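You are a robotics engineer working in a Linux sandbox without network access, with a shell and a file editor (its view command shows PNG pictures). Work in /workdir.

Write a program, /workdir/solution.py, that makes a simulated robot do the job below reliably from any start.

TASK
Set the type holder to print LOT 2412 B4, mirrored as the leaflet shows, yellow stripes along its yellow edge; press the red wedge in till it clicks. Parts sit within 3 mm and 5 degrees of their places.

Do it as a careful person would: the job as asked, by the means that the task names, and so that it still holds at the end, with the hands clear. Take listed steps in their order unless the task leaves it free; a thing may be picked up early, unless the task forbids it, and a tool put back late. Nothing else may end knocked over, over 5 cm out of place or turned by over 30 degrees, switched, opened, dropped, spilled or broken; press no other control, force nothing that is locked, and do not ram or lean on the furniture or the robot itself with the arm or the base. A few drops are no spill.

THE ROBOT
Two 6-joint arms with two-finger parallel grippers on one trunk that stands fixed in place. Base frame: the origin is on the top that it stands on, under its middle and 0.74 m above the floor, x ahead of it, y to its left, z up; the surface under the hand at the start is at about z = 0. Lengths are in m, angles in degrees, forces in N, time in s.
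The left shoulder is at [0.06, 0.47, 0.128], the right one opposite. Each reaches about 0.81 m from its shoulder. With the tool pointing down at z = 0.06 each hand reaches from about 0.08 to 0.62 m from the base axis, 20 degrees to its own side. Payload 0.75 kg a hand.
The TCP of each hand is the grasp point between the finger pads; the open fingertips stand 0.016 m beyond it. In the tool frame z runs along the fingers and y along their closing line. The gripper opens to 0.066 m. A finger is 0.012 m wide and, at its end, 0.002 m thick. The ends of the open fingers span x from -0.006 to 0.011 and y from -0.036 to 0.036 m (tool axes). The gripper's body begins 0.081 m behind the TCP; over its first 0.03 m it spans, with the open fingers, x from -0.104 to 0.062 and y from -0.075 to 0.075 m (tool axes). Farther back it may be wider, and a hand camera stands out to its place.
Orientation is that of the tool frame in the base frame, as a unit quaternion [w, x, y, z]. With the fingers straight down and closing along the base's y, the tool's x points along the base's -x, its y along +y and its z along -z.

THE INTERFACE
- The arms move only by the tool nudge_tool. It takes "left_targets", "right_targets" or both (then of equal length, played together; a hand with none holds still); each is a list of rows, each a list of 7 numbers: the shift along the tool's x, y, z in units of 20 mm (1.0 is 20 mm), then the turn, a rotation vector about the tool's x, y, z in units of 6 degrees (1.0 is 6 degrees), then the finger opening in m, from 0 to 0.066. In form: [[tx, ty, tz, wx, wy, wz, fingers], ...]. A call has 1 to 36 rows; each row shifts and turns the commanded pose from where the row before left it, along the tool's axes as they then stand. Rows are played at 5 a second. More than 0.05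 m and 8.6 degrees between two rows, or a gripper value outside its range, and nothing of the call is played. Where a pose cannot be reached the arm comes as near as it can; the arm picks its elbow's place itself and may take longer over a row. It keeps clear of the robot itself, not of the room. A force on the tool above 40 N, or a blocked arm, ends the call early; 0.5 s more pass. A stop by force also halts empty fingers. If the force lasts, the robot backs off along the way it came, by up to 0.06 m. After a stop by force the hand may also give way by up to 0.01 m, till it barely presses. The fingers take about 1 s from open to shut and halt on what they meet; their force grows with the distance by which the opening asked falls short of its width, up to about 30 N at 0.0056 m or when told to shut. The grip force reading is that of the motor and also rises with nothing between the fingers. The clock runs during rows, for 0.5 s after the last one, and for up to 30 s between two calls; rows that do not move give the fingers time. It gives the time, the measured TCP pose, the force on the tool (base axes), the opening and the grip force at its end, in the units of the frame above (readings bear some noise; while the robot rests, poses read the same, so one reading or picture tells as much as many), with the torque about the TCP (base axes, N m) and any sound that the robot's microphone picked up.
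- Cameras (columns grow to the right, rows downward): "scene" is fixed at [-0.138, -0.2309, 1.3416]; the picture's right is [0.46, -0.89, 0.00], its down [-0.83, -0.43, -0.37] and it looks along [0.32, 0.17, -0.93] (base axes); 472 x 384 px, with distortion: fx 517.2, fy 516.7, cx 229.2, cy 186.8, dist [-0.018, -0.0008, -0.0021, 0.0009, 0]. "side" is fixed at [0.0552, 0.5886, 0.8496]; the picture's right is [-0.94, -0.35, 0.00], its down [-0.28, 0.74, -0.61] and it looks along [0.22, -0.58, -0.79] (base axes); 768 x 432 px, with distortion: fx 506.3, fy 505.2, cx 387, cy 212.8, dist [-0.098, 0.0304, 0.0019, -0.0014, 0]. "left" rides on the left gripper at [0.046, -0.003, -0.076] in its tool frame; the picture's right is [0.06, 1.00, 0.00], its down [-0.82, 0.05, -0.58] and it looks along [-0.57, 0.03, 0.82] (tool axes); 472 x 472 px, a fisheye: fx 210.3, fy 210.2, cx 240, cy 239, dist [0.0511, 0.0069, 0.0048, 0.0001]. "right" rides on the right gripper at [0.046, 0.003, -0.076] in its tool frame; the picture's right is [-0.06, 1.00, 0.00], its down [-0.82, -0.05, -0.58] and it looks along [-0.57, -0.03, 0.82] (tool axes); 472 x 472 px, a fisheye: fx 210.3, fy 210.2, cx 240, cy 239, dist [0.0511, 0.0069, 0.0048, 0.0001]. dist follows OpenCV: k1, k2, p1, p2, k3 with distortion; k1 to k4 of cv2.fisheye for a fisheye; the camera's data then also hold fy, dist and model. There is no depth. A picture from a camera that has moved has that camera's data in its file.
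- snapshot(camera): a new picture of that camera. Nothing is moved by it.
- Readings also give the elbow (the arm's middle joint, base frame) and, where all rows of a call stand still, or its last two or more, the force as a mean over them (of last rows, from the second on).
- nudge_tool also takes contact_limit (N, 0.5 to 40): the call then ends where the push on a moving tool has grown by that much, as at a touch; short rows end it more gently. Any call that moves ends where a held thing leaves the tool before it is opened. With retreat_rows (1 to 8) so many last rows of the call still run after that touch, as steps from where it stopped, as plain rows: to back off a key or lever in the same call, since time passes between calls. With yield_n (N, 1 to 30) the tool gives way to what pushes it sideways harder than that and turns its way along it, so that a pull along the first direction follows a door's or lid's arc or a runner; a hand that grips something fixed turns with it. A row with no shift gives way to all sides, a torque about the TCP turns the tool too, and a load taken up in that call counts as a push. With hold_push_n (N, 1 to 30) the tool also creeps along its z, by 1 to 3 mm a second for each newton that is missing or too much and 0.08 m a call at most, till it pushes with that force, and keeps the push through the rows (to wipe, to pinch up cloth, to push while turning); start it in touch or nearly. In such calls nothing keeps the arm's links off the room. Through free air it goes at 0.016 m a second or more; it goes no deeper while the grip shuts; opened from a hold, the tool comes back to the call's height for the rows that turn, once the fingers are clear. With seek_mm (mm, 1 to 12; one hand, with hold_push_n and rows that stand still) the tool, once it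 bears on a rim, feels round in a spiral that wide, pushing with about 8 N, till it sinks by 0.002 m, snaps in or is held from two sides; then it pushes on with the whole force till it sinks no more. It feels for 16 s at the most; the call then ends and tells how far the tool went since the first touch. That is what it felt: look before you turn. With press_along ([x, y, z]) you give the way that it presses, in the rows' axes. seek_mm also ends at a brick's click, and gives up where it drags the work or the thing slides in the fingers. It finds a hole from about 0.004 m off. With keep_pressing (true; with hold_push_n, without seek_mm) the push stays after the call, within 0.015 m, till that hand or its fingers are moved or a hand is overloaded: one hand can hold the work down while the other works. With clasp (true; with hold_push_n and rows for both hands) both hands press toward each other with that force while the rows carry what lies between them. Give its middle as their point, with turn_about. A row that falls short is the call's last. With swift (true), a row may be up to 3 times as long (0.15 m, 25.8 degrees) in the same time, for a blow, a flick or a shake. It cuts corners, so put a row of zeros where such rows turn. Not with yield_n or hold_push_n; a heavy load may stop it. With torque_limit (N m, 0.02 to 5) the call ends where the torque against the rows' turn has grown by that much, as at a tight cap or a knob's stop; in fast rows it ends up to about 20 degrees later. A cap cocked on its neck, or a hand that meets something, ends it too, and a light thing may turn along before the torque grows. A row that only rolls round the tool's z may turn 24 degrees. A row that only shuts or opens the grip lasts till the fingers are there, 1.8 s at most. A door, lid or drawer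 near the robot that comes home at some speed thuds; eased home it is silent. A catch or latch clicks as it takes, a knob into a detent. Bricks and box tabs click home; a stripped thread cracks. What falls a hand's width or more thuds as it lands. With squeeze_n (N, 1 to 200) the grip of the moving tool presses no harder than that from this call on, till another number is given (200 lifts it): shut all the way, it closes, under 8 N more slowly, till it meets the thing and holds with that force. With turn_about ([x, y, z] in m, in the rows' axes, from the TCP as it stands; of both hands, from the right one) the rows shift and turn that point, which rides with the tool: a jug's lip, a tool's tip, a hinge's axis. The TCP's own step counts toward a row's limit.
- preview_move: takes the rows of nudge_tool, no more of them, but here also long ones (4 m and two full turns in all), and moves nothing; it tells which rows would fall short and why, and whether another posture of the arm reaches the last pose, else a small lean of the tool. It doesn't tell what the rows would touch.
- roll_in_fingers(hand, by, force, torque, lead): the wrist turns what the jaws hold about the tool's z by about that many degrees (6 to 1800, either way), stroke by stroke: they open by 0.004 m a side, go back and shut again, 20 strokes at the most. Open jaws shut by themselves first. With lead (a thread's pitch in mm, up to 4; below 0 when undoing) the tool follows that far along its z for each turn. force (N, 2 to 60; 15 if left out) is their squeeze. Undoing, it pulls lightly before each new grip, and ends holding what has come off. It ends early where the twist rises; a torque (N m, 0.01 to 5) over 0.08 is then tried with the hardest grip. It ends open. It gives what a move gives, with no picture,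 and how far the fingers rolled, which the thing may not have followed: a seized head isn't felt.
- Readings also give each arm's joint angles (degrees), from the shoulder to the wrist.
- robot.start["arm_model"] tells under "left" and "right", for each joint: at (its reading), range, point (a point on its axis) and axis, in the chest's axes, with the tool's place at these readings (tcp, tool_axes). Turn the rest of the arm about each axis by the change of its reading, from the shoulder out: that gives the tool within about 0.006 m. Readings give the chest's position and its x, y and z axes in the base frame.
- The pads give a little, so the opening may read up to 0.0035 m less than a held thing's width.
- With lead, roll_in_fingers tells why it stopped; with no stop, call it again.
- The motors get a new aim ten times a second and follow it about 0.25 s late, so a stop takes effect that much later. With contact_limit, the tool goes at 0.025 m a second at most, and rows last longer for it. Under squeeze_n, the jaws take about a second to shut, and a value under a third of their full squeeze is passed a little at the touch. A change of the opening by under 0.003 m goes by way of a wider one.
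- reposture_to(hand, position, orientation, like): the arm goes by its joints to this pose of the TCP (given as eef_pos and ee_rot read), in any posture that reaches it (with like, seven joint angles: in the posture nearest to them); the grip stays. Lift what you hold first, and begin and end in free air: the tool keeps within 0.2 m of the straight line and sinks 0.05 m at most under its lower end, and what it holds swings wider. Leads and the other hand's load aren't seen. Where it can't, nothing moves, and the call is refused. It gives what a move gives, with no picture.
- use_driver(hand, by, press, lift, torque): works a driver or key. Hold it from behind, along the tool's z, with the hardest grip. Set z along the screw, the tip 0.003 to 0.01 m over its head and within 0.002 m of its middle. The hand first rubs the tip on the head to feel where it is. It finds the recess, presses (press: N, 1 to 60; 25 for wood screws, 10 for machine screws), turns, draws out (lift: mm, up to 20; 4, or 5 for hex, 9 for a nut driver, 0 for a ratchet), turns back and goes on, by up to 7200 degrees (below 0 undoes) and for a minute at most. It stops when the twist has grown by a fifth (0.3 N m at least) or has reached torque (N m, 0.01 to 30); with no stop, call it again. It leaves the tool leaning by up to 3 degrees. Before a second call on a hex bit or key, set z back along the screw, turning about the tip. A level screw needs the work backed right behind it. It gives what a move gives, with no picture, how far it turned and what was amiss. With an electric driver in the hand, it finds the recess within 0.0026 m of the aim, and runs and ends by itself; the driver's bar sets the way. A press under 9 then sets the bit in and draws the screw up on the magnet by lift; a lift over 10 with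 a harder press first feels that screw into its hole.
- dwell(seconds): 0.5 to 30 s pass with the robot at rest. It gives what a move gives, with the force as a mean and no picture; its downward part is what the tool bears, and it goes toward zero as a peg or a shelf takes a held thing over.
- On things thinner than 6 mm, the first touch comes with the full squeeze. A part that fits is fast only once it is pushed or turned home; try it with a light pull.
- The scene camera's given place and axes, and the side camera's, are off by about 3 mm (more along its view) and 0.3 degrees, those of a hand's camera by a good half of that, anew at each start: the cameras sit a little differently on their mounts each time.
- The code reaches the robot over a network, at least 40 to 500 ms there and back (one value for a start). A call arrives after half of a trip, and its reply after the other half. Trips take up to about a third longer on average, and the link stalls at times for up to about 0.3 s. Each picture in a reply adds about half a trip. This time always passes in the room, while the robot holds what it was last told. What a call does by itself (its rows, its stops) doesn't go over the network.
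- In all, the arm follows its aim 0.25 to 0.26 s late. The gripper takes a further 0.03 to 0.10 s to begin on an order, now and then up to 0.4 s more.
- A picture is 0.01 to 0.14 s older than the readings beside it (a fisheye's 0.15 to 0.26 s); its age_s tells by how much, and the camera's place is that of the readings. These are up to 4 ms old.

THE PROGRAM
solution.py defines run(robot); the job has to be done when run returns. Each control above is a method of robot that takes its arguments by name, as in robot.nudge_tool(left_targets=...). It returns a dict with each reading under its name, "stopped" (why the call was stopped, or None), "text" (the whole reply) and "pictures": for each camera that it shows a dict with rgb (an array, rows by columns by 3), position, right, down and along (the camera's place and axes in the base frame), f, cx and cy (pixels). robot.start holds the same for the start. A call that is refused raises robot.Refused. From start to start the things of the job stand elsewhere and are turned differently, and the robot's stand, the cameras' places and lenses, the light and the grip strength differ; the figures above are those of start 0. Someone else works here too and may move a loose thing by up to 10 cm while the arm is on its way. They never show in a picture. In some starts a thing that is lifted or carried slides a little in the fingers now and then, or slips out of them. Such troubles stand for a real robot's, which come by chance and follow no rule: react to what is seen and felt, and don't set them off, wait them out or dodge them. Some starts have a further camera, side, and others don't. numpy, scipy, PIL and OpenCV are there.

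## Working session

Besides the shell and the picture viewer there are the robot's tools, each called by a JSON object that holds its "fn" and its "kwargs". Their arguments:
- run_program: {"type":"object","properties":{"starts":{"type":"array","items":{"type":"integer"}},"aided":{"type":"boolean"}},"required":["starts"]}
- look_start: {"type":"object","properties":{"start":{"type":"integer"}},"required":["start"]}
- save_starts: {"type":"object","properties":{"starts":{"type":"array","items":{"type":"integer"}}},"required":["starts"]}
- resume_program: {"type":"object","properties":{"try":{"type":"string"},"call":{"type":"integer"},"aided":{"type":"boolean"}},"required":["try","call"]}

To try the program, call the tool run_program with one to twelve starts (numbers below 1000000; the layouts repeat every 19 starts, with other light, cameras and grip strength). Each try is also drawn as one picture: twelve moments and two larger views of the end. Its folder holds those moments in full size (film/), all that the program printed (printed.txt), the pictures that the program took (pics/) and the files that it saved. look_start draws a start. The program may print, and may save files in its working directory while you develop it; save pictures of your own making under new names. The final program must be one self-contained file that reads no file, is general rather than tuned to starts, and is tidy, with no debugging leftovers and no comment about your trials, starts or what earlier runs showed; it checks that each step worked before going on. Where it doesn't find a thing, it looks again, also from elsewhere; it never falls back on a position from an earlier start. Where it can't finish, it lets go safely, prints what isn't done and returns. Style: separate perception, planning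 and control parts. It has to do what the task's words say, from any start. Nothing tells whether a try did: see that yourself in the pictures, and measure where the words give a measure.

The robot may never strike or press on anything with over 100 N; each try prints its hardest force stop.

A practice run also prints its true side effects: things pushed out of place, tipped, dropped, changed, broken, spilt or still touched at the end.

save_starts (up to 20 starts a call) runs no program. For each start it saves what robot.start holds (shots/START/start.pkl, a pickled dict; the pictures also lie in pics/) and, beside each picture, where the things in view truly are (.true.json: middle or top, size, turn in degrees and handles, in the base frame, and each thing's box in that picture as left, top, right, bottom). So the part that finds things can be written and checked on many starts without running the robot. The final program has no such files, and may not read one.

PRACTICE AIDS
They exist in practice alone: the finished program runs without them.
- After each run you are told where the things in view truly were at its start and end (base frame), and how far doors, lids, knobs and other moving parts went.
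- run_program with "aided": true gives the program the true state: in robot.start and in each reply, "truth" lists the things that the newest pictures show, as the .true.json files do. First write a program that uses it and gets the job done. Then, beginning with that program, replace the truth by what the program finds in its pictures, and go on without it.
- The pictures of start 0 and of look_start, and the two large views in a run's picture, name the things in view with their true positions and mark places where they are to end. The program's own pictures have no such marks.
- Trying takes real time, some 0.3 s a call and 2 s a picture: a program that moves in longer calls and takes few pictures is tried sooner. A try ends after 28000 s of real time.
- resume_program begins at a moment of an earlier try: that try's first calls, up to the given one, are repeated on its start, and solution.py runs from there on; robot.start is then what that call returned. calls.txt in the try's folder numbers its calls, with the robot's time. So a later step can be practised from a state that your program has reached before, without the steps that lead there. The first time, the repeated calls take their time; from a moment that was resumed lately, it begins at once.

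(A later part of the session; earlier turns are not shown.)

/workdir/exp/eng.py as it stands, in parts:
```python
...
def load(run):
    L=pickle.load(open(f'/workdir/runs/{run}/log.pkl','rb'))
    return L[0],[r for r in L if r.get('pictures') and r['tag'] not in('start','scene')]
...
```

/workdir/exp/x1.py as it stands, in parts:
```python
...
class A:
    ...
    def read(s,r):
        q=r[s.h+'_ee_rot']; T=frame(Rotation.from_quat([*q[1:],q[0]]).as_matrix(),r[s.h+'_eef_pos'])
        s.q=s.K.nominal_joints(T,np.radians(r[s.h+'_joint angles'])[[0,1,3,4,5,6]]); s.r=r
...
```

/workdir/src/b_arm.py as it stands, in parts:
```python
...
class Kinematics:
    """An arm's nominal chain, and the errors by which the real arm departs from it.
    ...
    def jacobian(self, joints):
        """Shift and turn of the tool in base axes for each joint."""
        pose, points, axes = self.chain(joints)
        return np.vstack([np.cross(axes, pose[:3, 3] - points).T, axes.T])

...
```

View /workdir/v/a.png

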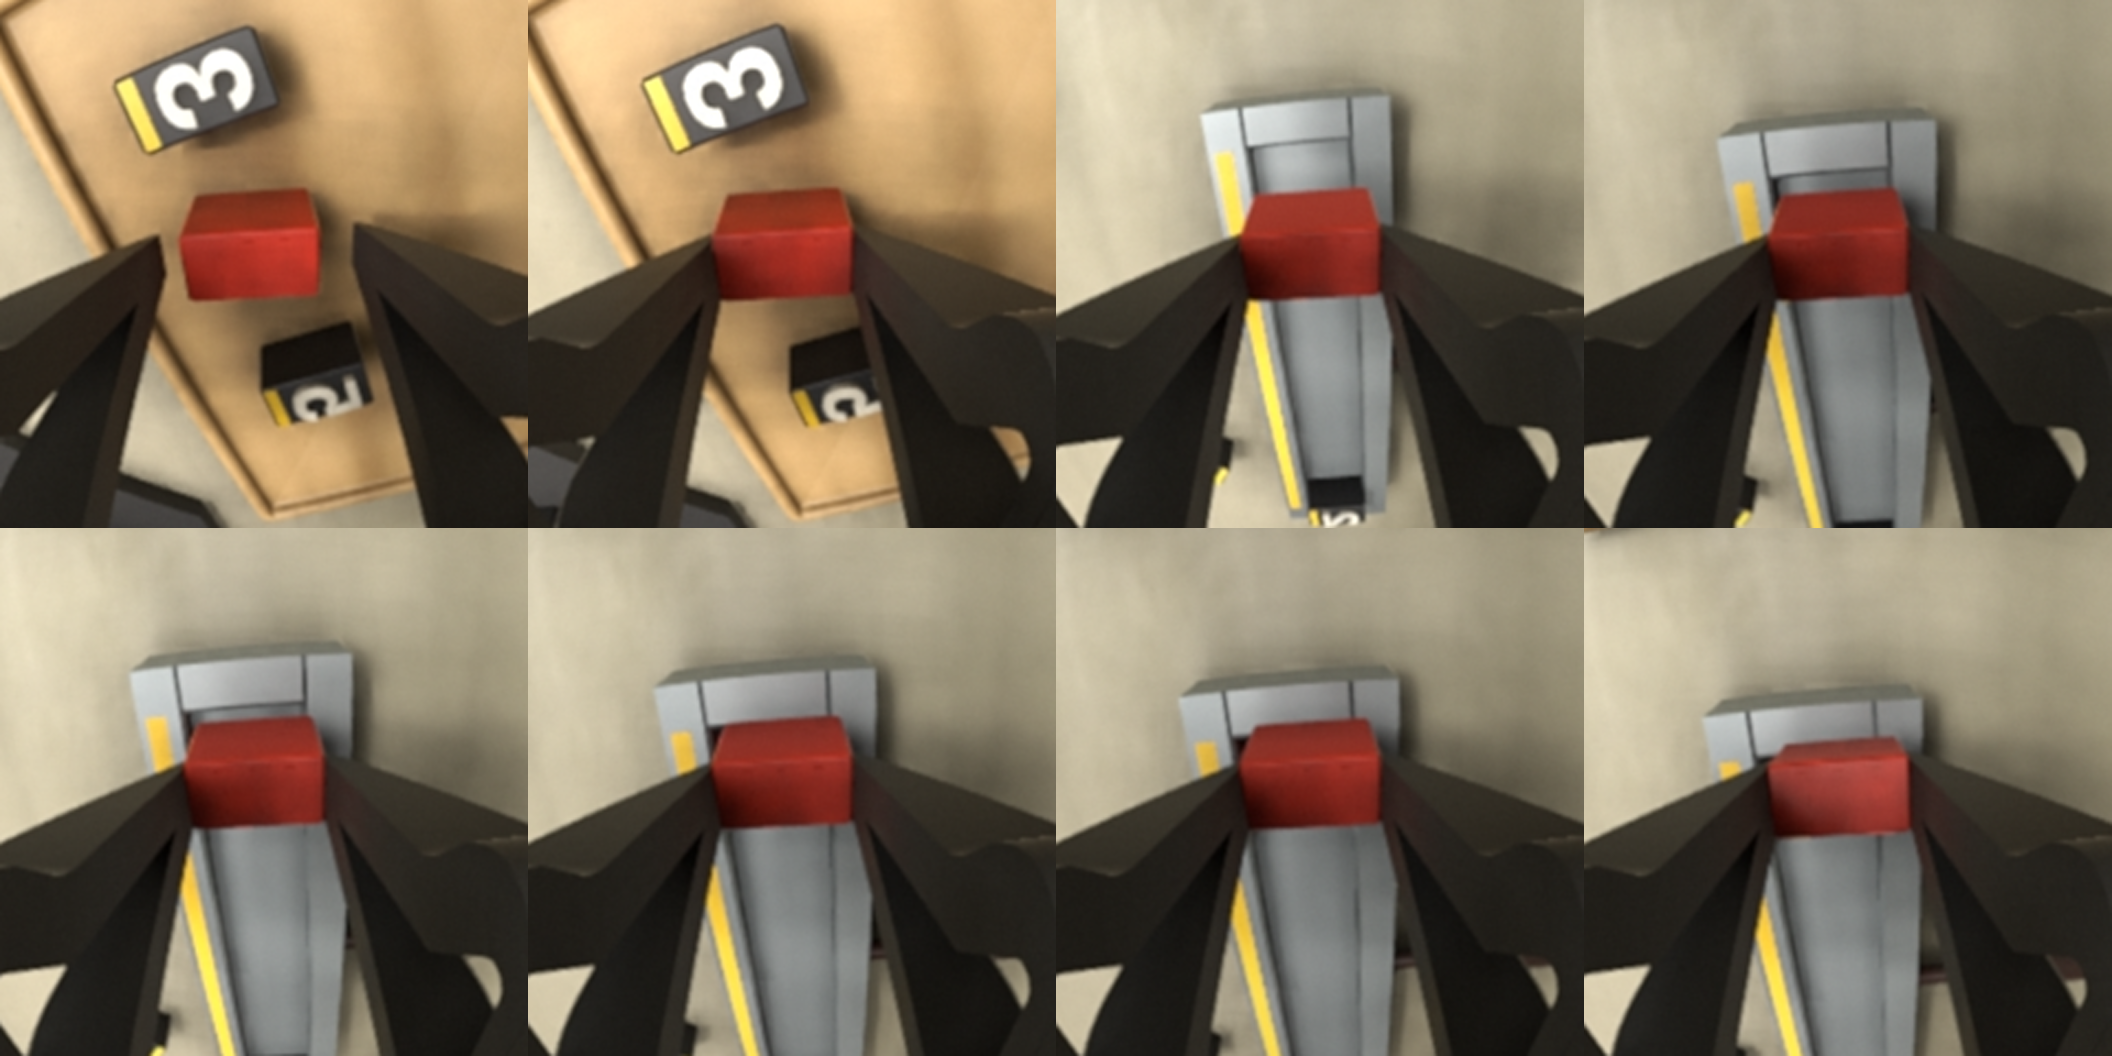

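```bash
cd /workdir
cat > exp/an1.py <<'E'
exec(open('/workdir/src/a_geom.py').read()); exec(open('/workdir/src/b_arm.py').read())
import pickle
np.set_printoptions(precision=2,suppress=True,linewidth=200)
L=pickle.load(open('runs/006_start0/log.pkl','rb')); K=Kinematics(L[0],'right'); L+=pickle.load(open('runs/007_start0/log.pkl','rb'))
pq=None
for r in L:
    if 'c' in r and r['hand']=='right':
        tau=-K.jacobian(r['q']).T@np.r_[r['right_ft_force'],r['right_ft_torque']]
        if pq is not None: print(f"{r['tag']:8s} dq",np.degrees(r['q']-pq),'c-q',np.degrees(r['c']-r['q']),'tau',tau)
        pq=r['q']
E
python3 exp/an1.py
```

```text
big      dq [-2.62 -0.64  2.31 -2.53 -2.27 -2.44] c-q [-0.27 -1.58  0.77 -0.15 -0.65 -0.42] tau [ 0.   -0.07  0.99 -0.05  0.71 -0.03]
big      dq [ 2.8   0.67 -1.69  2.18  2.1   2.58] c-q [-0.07  0.75 -0.54  0.67  0.25 -0.  ] tau [ 0.17 -0.3  -1.15  0.15 -0.64  0.02]
stair+   dq [ 0.15  0.1  -0.11 -0.    0.01  0.15] c-q [-0.16  0.71 -0.5   0.74  0.3  -0.09] tau [-0.02 -0.27 -1.52  0.06 -0.95  0.01]
stair+   dq [ 0.04  0.25 -0.23  0.18  0.44  0.11] c-q [-0.14  0.52 -0.33  0.62 -0.07 -0.15] tau [-0.1  -0.33 -1.49 -0.01 -0.87  0.05]
stair+   dq [-0.03  0.08 -0.12  0.11  0.09 -0.06] c-q [-0.05  0.5  -0.27  0.57 -0.1  -0.03] tau [ 0.53 -0.62 -1.5   0.25 -0.76  0.  ]
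stair+   dq [ 0.03  0.03 -0.1  -0.    0.07  0.03] c-q [-0.02  0.53 -0.22  0.63 -0.11  0.  ] tau [-0.01  0.02 -0.73  0.05 -0.48  0.01]
stair+   dq [ 0.15  0.12 -0.1   0.11  0.03  0.13] c-q [-0.11  0.47 -0.18  0.58 -0.08 -0.07] tau [-0.05 -0.28 -0.86  0.05 -0.52  0.01]
stair+   dq [-0.   -0.02  0.03  0.16 -0.07  0.07] c-q [-0.04  0.55 -0.27  0.49  0.05 -0.08] tau [-0.22  0.07 -0.08 -0.03 -0.14  0.06]
stair+   dq [ 0.06 -0.03  0.02 -0.05  0.11  0.19] c-q [-0.05  0.63 -0.35  0.6  -0.   -0.21] tau [ 0.42 -0.57 -1.46  0.22 -0.75  0.  ]
stair+   dq [ 0.06  0.02 -0.04 -0.    0.03 -0.05] c-q [-0.05  0.68 -0.36  0.66  0.03 -0.1 ] tau [ 0.25 -0.11 -0.62  0.13 -0.39  0.01]
stair+   dq [ 0.07  0.08 -0.12 -0.    0.04  0.07] c-q [-0.06  0.66 -0.3   0.72  0.05 -0.11] tau [ 0.14 -0.01 -0.77  0.09 -0.55 -0.01]
stair+   dq [ 0.08  0.03 -0.04 -0.    0.01  0.08] c-q [-0.08  0.69 -0.32  0.78  0.1  -0.13] tau [ 0.09  0.31 -0.51  0.08 -0.53 -0.  ]
stair+   dq [ 0.12 -0.01  0.05 -0.   -0.05  0.12] c-q [-0.15  0.76 -0.43  0.84  0.21 -0.2 ] tau [ 0.28  0.04 -0.5   0.13 -0.43 -0.01]
stair+   dq [-0.07  0.3  -0.11  0.45  0.25 -0.06] c-q [-0.01  0.52 -0.38  0.45  0.02 -0.08] tau [ 0.01 -0.32 -1.22  0.04 -0.7   0.01]
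stair-   dq [ 0.07  0.11 -0.16 -0.07 -0.35 -0.04] c-q [-0.23  0.26 -0.08  0.38  0.22 -0.19] tau [-0.11  0.34  0.64 -0.05  0.24 -0.01]
stair-   dq [-0.19 -0.05  0.13  0.   -0.08 -0.19] c-q [-0.19  0.16 -0.06  0.23  0.15 -0.15] tau [ 0.07 -0.08 -0.07  0.05 -0.04 -0.01]
stair-   dq [-0.03  0.06 -0.07 -0.05  0.12 -0.01] c-q [-0.31 -0.05  0.17  0.12 -0.12 -0.28] tau [-0.13 -0.14  0.35 -0.1   0.29 -0.01]
stair-   dq [-0.27 -0.02  0.06  0.   -0.03 -0.27] c-q [-0.19 -0.18  0.26 -0.03 -0.24 -0.16] tau [-0.17  0.11  0.43 -0.13  0.25 -0.  ]
stair-   dq [-0.06 -0.    0.35 -0.37 -0.38 -0.09] c-q [-0.28 -0.33  0.06  0.19 -0.   -0.22] tau [ 0.08  0.49  1.08 -0.    0.5  -0.04]
stair-   dq [-0.24 -0.01  0.03  0.   -0.02 -0.01] c-q [-0.2  -0.47  0.18  0.04 -0.13 -0.36] tau [-0.07  0.2   0.93 -0.05  0.6   0.01]
stair-   dq [-0.27 -0.02  0.05  0.   -0.03 -0.27] c-q [-0.08 -0.6   0.28 -0.11 -0.26 -0.24] tau [-0.26  0.14  0.43 -0.18  0.26 -0.04]
stair-   dq [-0.14  0.03  0.01 -0.16  0.02 -0.45] c-q [-0.08 -0.78  0.42 -0.1  -0.42  0.06] tau [-0.18 -0.01  1.05 -0.11  0.71  0.02]
stair-   dq [-0.13 -0.03  0.43 -0.21 -0.5  -0.19] c-q [-0.11 -0.9   0.14 -0.04 -0.07  0.1 ] tau [-0.44 -0.02  1.23 -0.26  0.86 -0.05]
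stair-   dq [-0.05 -0.09  0.21 -0.21 -0.22  0.  ] c-q [-0.2  -0.96  0.07  0.02 -0.   -0.05] tau [-0.05 -0.2   1.01 -0.09  0.78 -0.04]
stair-   dq [-0.18 -0.05  0.04 -0.21 -0.08 -0.01] c-q [-0.18 -1.06  0.19  0.09 -0.07 -0.19] tau [-0.26  0.2   1.2  -0.19  0.73 -0.05]
stair-   dq [-0.04 -0.02  0.01  0.    0.01 -0.04] c-q [-0.29 -1.19  0.32 -0.06 -0.23 -0.31] tau [-0.22  0.21  1.03 -0.11  0.65  0.  ]
stair-   dq [-0.22 -0.06  0.16 -0.32 -0.26 -0.25] c-q [-0.22 -1.29  0.31  0.11 -0.12 -0.2 ] tau [-0.09  0.19  1.15 -0.05  0.72  0.  ]
stair-   dq [ 0.04 -0.13  0.09 -0.32 -0.11  0.12] c-q [-0.41 -1.31  0.36  0.28 -0.16 -0.47] tau [-0.05 -0.27  0.77 -0.05  0.68  0.01]
stair-   dq [-0.17  0.02 -0.02  0.    0.01 -0.06] c-q [-0.39 -1.47  0.54  0.13 -0.32 -0.57] tau [-0.06  0.03  0.89 -0.05  0.65 -0.  ]
stair-   dq [-0.27 -0.09  0.1   0.   -0.01 -0.27] c-q [-0.27 -1.53  0.59 -0.03 -0.46 -0.45] tau [-0.13  0.04  1.08 -0.08  0.76  0.  ]
stair-   dq [-0.09 -0.36  0.41 -0.48 -0.4  -0.31] c-q [-0.33 -1.32  0.33  0.3  -0.21 -0.29] tau [-0.07  0.13  1.13 -0.07  0.73 -0.01]
stair-   dq [-0.27 -0.16  0.26  0.06 -0.21 -0.28] c-q [-0.22 -1.31  0.22  0.1  -0.15 -0.16] tau [-0.12  0.27  1.17  0.    0.66  0.02]
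stair-   dq [-0.21 -0.04  0.06  0.   -0.02 -0.21] c-q [-0.16 -1.42  0.32 -0.06 -0.28 -0.1 ] tau [ 0.28 -0.32  0.63  0.08  0.66 -0.03]
stair-   dq [ 0.01 -0.33  0.23 -0.48 -0.25  0.02] c-q [-0.31 -1.23  0.24  0.27 -0.18 -0.27] tau [-0.15  0.23  1.28 -0.05  0.74  0.01]
rest     dq [-0.04 -0.04  0.12  0.05 -0.18 -0.05] c-q [-0.28 -1.19  0.11  0.22  0.01 -0.22] tau [-0.19  0.37  1.5  -0.03  0.87  0.01]
rest     dq [-0.   -0.05  0.05  0.   -0.   -0.  ] c-q [-0.28 -1.14  0.06  0.22  0.01 -0.22] tau [-0.21  0.38  1.19 -0.06  0.64  0.  ]
rest     dq [-0.01 -0.02  0.02 -0.   -0.01  0.11] c-q [-0.27 -1.13  0.04  0.22  0.02 -0.33] tau [ 0.4  -0.03  0.98  0.21  0.67 -0.03]
back     dq [-0.72 -0.5   0.29 -0.46 -0.17 -0.49] c-q [-0.27 -1.35  0.47 -0.04 -0.53 -0.56] tau [-0.09  0.06  1.23 -0.04  0.82 -0.02]
appr1    dq [ 2.72  0.9  -1.85  2.39  2.13  2.33] c-q [ 0.01  0.75 -0.68  0.56  0.34  0.11] tau [-0.23 -0.63 -1.37 -0.05 -0.66  0.03]
rest     dq [ 0.01  0.18 -0.23  0.17  0.25 -0.02] c-q [-0.    0.57 -0.45  0.4   0.09  0.13] tau [ 0.26 -0.73 -1.55  0.12 -0.72  0.02]
back     dq [-2.78 -1.19  2.22 -2.61 -2.57 -2.68] c-q [-0.23 -1.25  0.33  0.01 -0.34 -0.19] tau [-0.1   0.02  1.02 -0.04  0.69  0.  ]
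appr3    dq [ 2.84  0.94 -1.97  2.44  2.37  2.77] c-q [-0.06  0.81 -0.7   0.57  0.29  0.03] tau [ 0.62 -0.11 -1.04  0.31 -0.64 -0.03]
rest     dq [ 0.05  0.02 -0.07 -0.    0.05  0.05] c-q [-0.11  0.8  -0.63  0.57  0.24 -0.02] tau [ 0.29 -0.81 -1.61  0.2  -0.72  0.03]
back     dq [-2.86 -0.84  1.67 -2.33 -2.11 -2.83] c-q [-0.26 -1.36  0.7  -0.1  -0.64 -0.19] tau [0.2  0.44 1.39 0.07 0.75 0.02]
appr8    dq [ 2.77  0.65 -1.3   2.27  1.79  2.76] c-q [-0.03  0.99 -1.    0.62  0.57  0.05] tau [-0.13 -0.15 -0.89 -0.03 -0.57  0.  ]
rest     dq [ 0.02  0.04 -0.1  -0.    0.06  0.02] c-q [-0.05  0.95 -0.89  0.62  0.51  0.03] tau [ 0.18 -0.3  -1.34  0.14 -0.82  0.  ]
back     dq [-2.72 -0.81  1.7  -2.33 -2.18 -2.57] c-q [-0.32 -1.24  0.4  -0.04 -0.32 -0.39] tau [-0.22 -0.04  1.13 -0.13  0.78 -0.01]
appr1    dq [ 2.58  0.8  -1.61  2.29  2.2   2.32] c-q [ 0.1   0.96 -0.99  0.67  0.49  0.28] tau [ 0.08 -0.18 -1.    0.1  -0.6   0.02]
rest     dq [ 0.11  0.12 -0.15 -0.05  0.14  0.12] c-q [-0.01  0.84 -0.84  0.72  0.34  0.16] tau [-0.11 -0.28 -1.13 -0.02 -0.65  0.01]
back     dq [-2.67 -0.85  1.89 -2.29 -2.42 -2.41] c-q [-0.34 -1.3   0.27  0.01 -0.23 -0.43] tau [-0.29 -0.22  0.85 -0.15  0.66  0.  ]
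appr3    dq [ 2.67  0.65 -1.61  2.33  1.98  2.62] c-q [-0.01  1.05 -1.12  0.68  0.79 -0.06] tau [-0.03 -0.69 -1.39  0.03 -0.62  0.01]
rest     dq [ 0.06  0.31 -0.47  0.01  0.42 -0.06] c-q [-0.07  0.74 -0.65  0.67  0.36  0.  ] tau [ 0.   -0.44 -1.34  0.05 -0.75  0.01]
back     dq [-2.68 -1.07  2.16 -2.29 -2.48 -2.42] c-q [-0.38 -1.19  0.19 -0.04 -0.16 -0.58] tau [-0.01  0.16  1.45  0.01  0.87  0.01]
appr8    dq [ 2.82  0.92 -2.09  2.24  2.65  2.46] c-q [-0.2   0.88 -0.72  0.72  0.19 -0.03] tau [-0.07 -0.   -0.9  -0.04 -0.61 -0.01]
rest     dq [-0.   -0.02  0.01  0.05 -0.1  -0.02] c-q [-0.2   0.91 -0.73  0.67  0.28 -0.02] tau [ 0.06 -0.38 -1.27  0.04 -0.69 -0.01]
ramp0.3  dq [ 0.12  0.42 -0.4   0.6   0.36  0.21] c-q [-0.02  0.79 -0.64  0.38  0.22  0.07] tau [ 0.2  -0.52 -1.36  0.08 -0.66 -0.01]
ramp0.3  dq [ 0.37  0.13 -0.1  -0.05  0.07  0.38] c-q [-0.09  0.96 -0.84  0.73  0.45 -0.01] tau [-0.02  0.11 -0.73  0.03 -0.58  0.02]
ramp0.15 dq [ 0.09  0.41 -0.43  0.44  0.46 -0.01] c-q [-0.03  0.7  -0.56  0.44  0.15  0.15] tau [-0.2  -0.39 -1.35 -0.03 -0.75  0.04]
ramp0.15 dq [ 0.19  0.08 -0.13  0.26  0.03  0.36] c-q [-0.07  0.77 -0.58  0.32  0.26 -0.06] tau [-0.12 -0.01 -0.71  0.01 -0.5   0.  ]
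ramp0.5  dq [ 0.51  0.71 -0.74  0.27  0.87  0.46] c-q [-0.07  0.56 -0.34  0.56 -0.11 -0.02] tau [ 0.07 -0.52 -1.48  0.12 -0.78  0.02]
ramp0.5  dq [ 0.46  0.24 -0.1   0.7   0.01  0.18] c-q [-0.03  0.82 -0.73  0.36  0.38  0.3 ] tau [ 0.07  0.02 -0.95  0.05 -0.7   0.  ]
above    dq [  11.79    9.65   -7.44   -2.55   -5.36 -142.74] c-q [ 0.04  0.79 -0.85  0.48  0.15 -0.5 ] tau [-0.07 -0.04 -1.06  0.01 -0.79  0.03]
hover    dq [ 0.07  2.55  3.14  1.02 -4.68 -0.3 ] c-q [ 0.03  0.64  0.38  0.69 -0.24 -0.3 ] tau [-0.36  0.95  0.73 -0.08  0.09  0.04]
hover    dq [ 0.08 -0.04 -0.33 -0.66 -0.41  0.65] c-q [-0.04 -1.47 -0.66  0.45 -0.22 -0.15] tau [-0.09 -0.63 -0.54 -0.05 -0.17 -0.01]
hover    dq [-0.27 -0.17  1.03  0.65 -0.53 -0.63] c-q [-0.28 -1.3  -0.13  0.67  0.31 -0.57] tau [ 0.27 -0.22  0.71  0.13  0.68 -0.02]
down     dq [ 0.32  1.96  0.85 -0.5  -2.79  0.39] c-q [ 0.07  0.64  0.12  0.27 -0.12 -0.17] tau [0.34 0.59 0.99 0.13 0.46 0.02]
down     dq [-0.31  0.32 -0.07  0.15 -0.03 -0.48] c-q [-0.27  0.32  0.45  0.84 -0.52 -0.49] tau [ 0.08  0.94  0.54  0.04 -0.05  0.01]
down     dq [ 0.49 -0.55  0.41 -0.05 -0.67  0.73] c-q [-0.1  -1.45  0.16  0.89 -0.16 -0.34] tau [ 0.2   0.09  0.96  0.06  0.67 -0.02]
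grip     dq [ 0.02 -0.07  0.05 -0.    0.01  0.02] c-q [-0.11 -1.38  0.11  0.89 -0.17 -0.36] tau [ 0.14  0.48  1.01  0.04  0.52 -0.01]
lift     dq [ 0.01 -3.31 -5.    0.21  8.3   0.01] c-q [-0.12 -1.62 -0.38  0.68 -0.14 -0.37] tau [ 0.05 -0.78 -0.69 -0.02 -0.19 -0.03]
over     dq [-17.35 -16.94  25.09   0.9   -8.36 227.17] c-q [-0.15 -0.76 -0.11  0.18  0.2   0.39] tau [-0.12  0.02  1.06 -0.08  0.64 -0.01]
rim      dq [ 0.64  3.65  1.7  -1.11 -4.32  1.32] c-q [ 0.15  1.07 -0.06  0.09  0.06 -0.23] tau [ 0.31  0.41  0.69  0.08  0.2  -0.04]
rim      dq [-0.32 -0.09  0.06  0.82 -0.06 -1.22] c-q [-0.23 -1.01 -0.12  0.3  -0.02 -0.23] tau [ 0.19 -0.31  0.48  0.09  0.45  0.01]
rim      dq [ 0.22 -0.05  0.04 -0.47 -0.1   0.45] c-q [ 0.17 -0.96 -0.16 -0.14  0.08  0.51] tau [ 0.09 -0.25  0.3  -0.04  0.34 -0.05]
in       dq [-0.01  0.7   0.4   0.34 -1.33  0.77] c-q [-0.32  1.19  0.19  0.2  -0.14 -0.12] tau [-0.43  2.47  1.31 -0.16 -0.21  0.01]
in2      dq [ 0.    0.42  0.61 -0.14 -1.1  -0.91] c-q [-0.34  1.58  0.34 -0.43 -0.44 -0.45] tau [-0.96  6.11  3.   -0.69 -0.73 -0.12]
slide    dq [ 0.06 -0.39  0.63 -0.11 -0.94 -0.22] c-q [-0.67  1.42  0.57 -0.32  0.18 -0.52] tau [-1.63  6.38  4.45 -0.93  0.2  -0.06]
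slide    dq [-0.12 -0.38  0.59  0.16 -0.61 -0.38] c-q [-0.83  1.24  0.84 -0.47  0.48 -0.43] tau [-1.42  6.09  5.97 -0.9   1.39 -0.05]
slide    dq [-0.36 -0.61  0.96  0.03 -0.34 -0.38] c-q [-0.76  1.31  0.73 -0.49  0.52 -0.34] tau [-1.39  5.9   5.82 -0.86  1.35 -0.05]
slide    dq [-0.15 -0.43  0.63 -0.12 -0.16 -0.25] c-q [-0.9   1.2   0.95 -0.37  0.38 -0.39] tau [-1.53  5.97  6.02 -0.82  1.43  0.  ]
grip     dq [-0.63  0.23  0.75 -0.18  0.03 -0.54] c-q [-0.26  0.97  0.19 -0.19  0.35  0.15] tau [-0.7   3.5   2.76 -0.17  0.51  0.02]
up       dq [-0.02 -3.37 -5.65 -0.37 11.37  0.43] c-q [-0.25 -0.78 -0.75  0.18  0.32 -0.27] tau [-0.12 -0.77 -0.68 -0.05 -0.04  0.01]
via      dq [ -15.37  -16.94   14.22    0.88    0.58 -105.55] c-q [-0.11 -0.43 -0.01 -0.03  0.37  0.03] tau [-0.36  0.01  1.38 -0.18  0.99  0.02]
above    dq [-14.45  -3.89   9.04  -0.74  -5.85  90.19] c-q [ 0.06 -0.34  0.01 -0.64  0.09  0.94] tau [-0.15  0.19  1.24 -0.03  0.63  0.02]
hover    dq [ 0.36  4.4   3.81  0.05 -7.18  0.52] c-q [ 0.35  1.16 -0.04 -0.75  0.04  0.74] tau [-0.06  0.25  0.38 -0.03  0.05 -0.01]
hover    dq [-0.37 -0.75 -0.04 -0.03 -0.02 -0.35] c-q [ 0.01 -0.58 -0.   -0.75  0.06  0.29] tau [-0.31  0.11  1.23 -0.21  0.66 -0.02]
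hover    dq [ 0.46  0.63  0.17 -0.07 -0.35  0.5 ] c-q [ 0.21  1.04 -0.17 -0.68  0.41  0.54] tau [ 0.19  0.44  0.71  0.08  0.14 -0.01]
down     dq [-0.55  2.91  1.88  0.06 -4.78 -0.62] c-q [-0.06  1.07  0.1  -0.74 -0.01  0.22] tau [ 0.03  0.19  0.2   0.02 -0.09 -0.  ]
grip     dq [ 0.07  0.18  0.1  -0.03 -0.06  0.09] c-q [-0.12  0.89 -0.   -0.7   0.05  0.13] tau [ 0.06  0.17 -0.04  0.   -0.14 -0.02]
lift     dq [-0.06 -6.86 -4.88 -0.23 10.8   0.14] c-q [-0.06 -0.24 -1.1  -0.48  0.73 -0.01] tau [-0.1  -0.43 -0.58 -0.08 -0.03 -0.03]
grip     dq [-0.06 -0.06 -0.22  0.02  0.16 -0.07] c-q [-0.   -0.18 -0.88 -0.49  0.57  0.06] tau [-0.09 -0.33 -0.07 -0.1   0.24 -0.03]
above    dq [ 14.59 -12.78   9.12   0.16   3.22  12.34] c-q [ 0.27 -0.11 -0.03 -0.16  0.55  0.4 ] tau [-0.14  0.15  0.68 -0.1   0.43  0.  ]
hover    dq [ 0.16  5.97  4.84  0.15 -9.32  0.23] c-q [ 0.11  1.29 -0.24 -0.31  0.33  0.29] tau [ 0.06  0.23  0.35  0.11 -0.04  0.03]
down     dq [-0.04  3.36  2.09 -0.77 -5.72  0.1 ] c-q [-0.32  1.17 -0.   -0.13  0.05 -0.41] tau [-0.05  0.54  1.02 -0.07  0.25 -0.03]
grip     dq [-0.21  0.2  -0.02  0.2   0.03 -0.34] c-q [-0.11  0.97  0.02 -0.33  0.02 -0.07] tau [ 0.06  0.98  1.23  0.    0.19 -0.03]
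lift     dq [-0.19 -8.73 -7.29  0.65 15.14 -0.53] c-q [ 0.08 -0.18 -0.73 -0.24  0.31  0.33] tau [-0.12 -0.38 -0.46 -0.01  0.1   0.03]
over     dq [ 25.04  63.26 -81.63  -1.44  20.35  14.8 ] c-q [ 0.07  1.02 -1.23  0.29  0.65 -0.07] tau [ 0.45 -0.88 -1.81  0.17 -1.21  0.04]
rim      dq [-0.35  0.75  3.28  1.2  -4.49 -1.02] c-q [-0.28  0.58  0.25  0.73 -0.2  -0.62] tau [ 0.07  0.71  0.65  0.07  0.19 -0.  ]
rim      dq [ 0.5  -0.11  0.36 -0.31 -0.35 -0.25] c-q [-0.12 -1.74  0.07  0.36 -0.09 -0.37] tau [ 0.09 -0.8  -0.23  0.    0.26  0.01]
rim      dq [-0.65 -0.08 -0.98  0.47  0.44  0.64] c-q [-0.31 -1.69 -0.43  0.65  0.18 -0.11] tau [-0.62 -1.04 -0.77 -0.19 -0.15  0.01]
rim      dq [ 0.45  0.06  1.32 -0.42 -0.66 -0.53] c-q [ 0.05 -1.75  0.34  0.23 -0.08 -0.52] tau [ 0.45  0.4   1.61  0.13  1.22 -0.02]
rim      dq [-0.27 -0.19 -0.71  0.21  0.55  0.34] c-q [-0.32 -1.56 -0.78  0.72  0.31 -0.06] tau [ 0.37 -1.06 -0.5   0.16  0.1  -0.01]
in       dq [ 0.06 -0.19  0.83 -0.15 -1.2  -0.16] c-q [ 0.25  1.56  1.69  0.31 -2.04 -0.63] tau [-0.19 -0.48 -0.95 -0.09 -0.62 -0.04]
rest     dq [-0.02  0.07 -0.12  0.05  0.16  0.05] c-q [ 0.28  1.49  1.81  0.26 -2.2  -0.68] tau [ 0.41 -0.5  -0.83  0.13 -0.46 -0.04]
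press    dq [-0.03 -0.    0.2   0.06 -1.12 -0.13] c-q [ 0.3   1.49  1.61  0.2  -1.08 -0.56] tau [ 0.01  3.55  1.97  0.06  0.13 -0.02]
press    dq [ 0.02 -0.01  0.02 -0.05 -0.11  0.03] c-q [ 0.28  1.5   1.59  0.25 -0.97 -0.59] tau [0.29 3.81 2.23 0.15 0.16 0.01]
press    dq [ 0.01 -0.21  0.46 -0.05 -0.87  0.18] c-q [ 0.28  1.71  1.13  0.31 -0.1  -0.77] tau [-0.08  8.29  4.58  0.08  0.04  0.05]
press    dq [-0.01 -0.2   0.53  0.02 -0.84 -0.42] c-q [ 0.29  1.92  0.59  0.29  0.74 -0.34] tau [ 0.33 11.7   4.75  0.16 -1.51  0.11]
press    dq [ 0.   -0.31  0.89  0.01 -2.12 -0.  ] c-q [ 0.28  2.23 -0.3   0.28  2.86 -0.34] tau [ 0.34 13.99  5.68  0.13 -1.65  0.07]
rest     dq [-0.04 -0.08  0.23  0.01 -0.4  -0.04] c-q [ 0.32  2.31 -0.52  0.27  3.26 -0.3 ] tau [ 0.27 15.41  6.91  0.05 -1.17  0.06]
pull     dq [-0.04  0.02  0.    0.   -0.02 -0.05] c-q [ 0.37  1.99 -0.96  0.26  4.01 -0.24] tau [ 0.4  12.32  5.21  0.16 -1.09  0.07]
pull     dq [-0.01  0.16 -0.31 -0.    0.41 -0.  ] c-q [ 0.37  1.55 -1.1   0.26  4.34 -0.23] tau [ 0.54  9.38  4.3   0.28 -0.46  0.09]
pull     dq [ 0.03  0.22 -0.45 -0.06  0.64  0.04] c-q [ 0.35  1.05 -1.13  0.32  4.46 -0.27] tau [0.63 7.82 4.08 0.33 0.13 0.  ]
pull     dq [-0.03  0.16 -0.34  0.1   0.64 -0.05] c-q [ 0.37  0.64 -1.29  0.22  4.58 -0.21] tau [-0.    6.12  3.36  0.1   0.27  0.01]
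pull     dq [ 0.04  0.17 -0.37 -0.06  0.87  0.06] c-q [ 0.33  0.22 -1.45  0.28  4.48 -0.26] tau [ 0.67  4.19  2.02  0.32 -0.03  0.03]
pull     dq [ 0.01  0.02 -0.09  0.05  0.68 -0.  ] c-q [ 0.33 -0.03 -1.92  0.23  4.58 -0.25] tau [-0.33  2.5   1.08 -0.01 -0.14  0.05]
```

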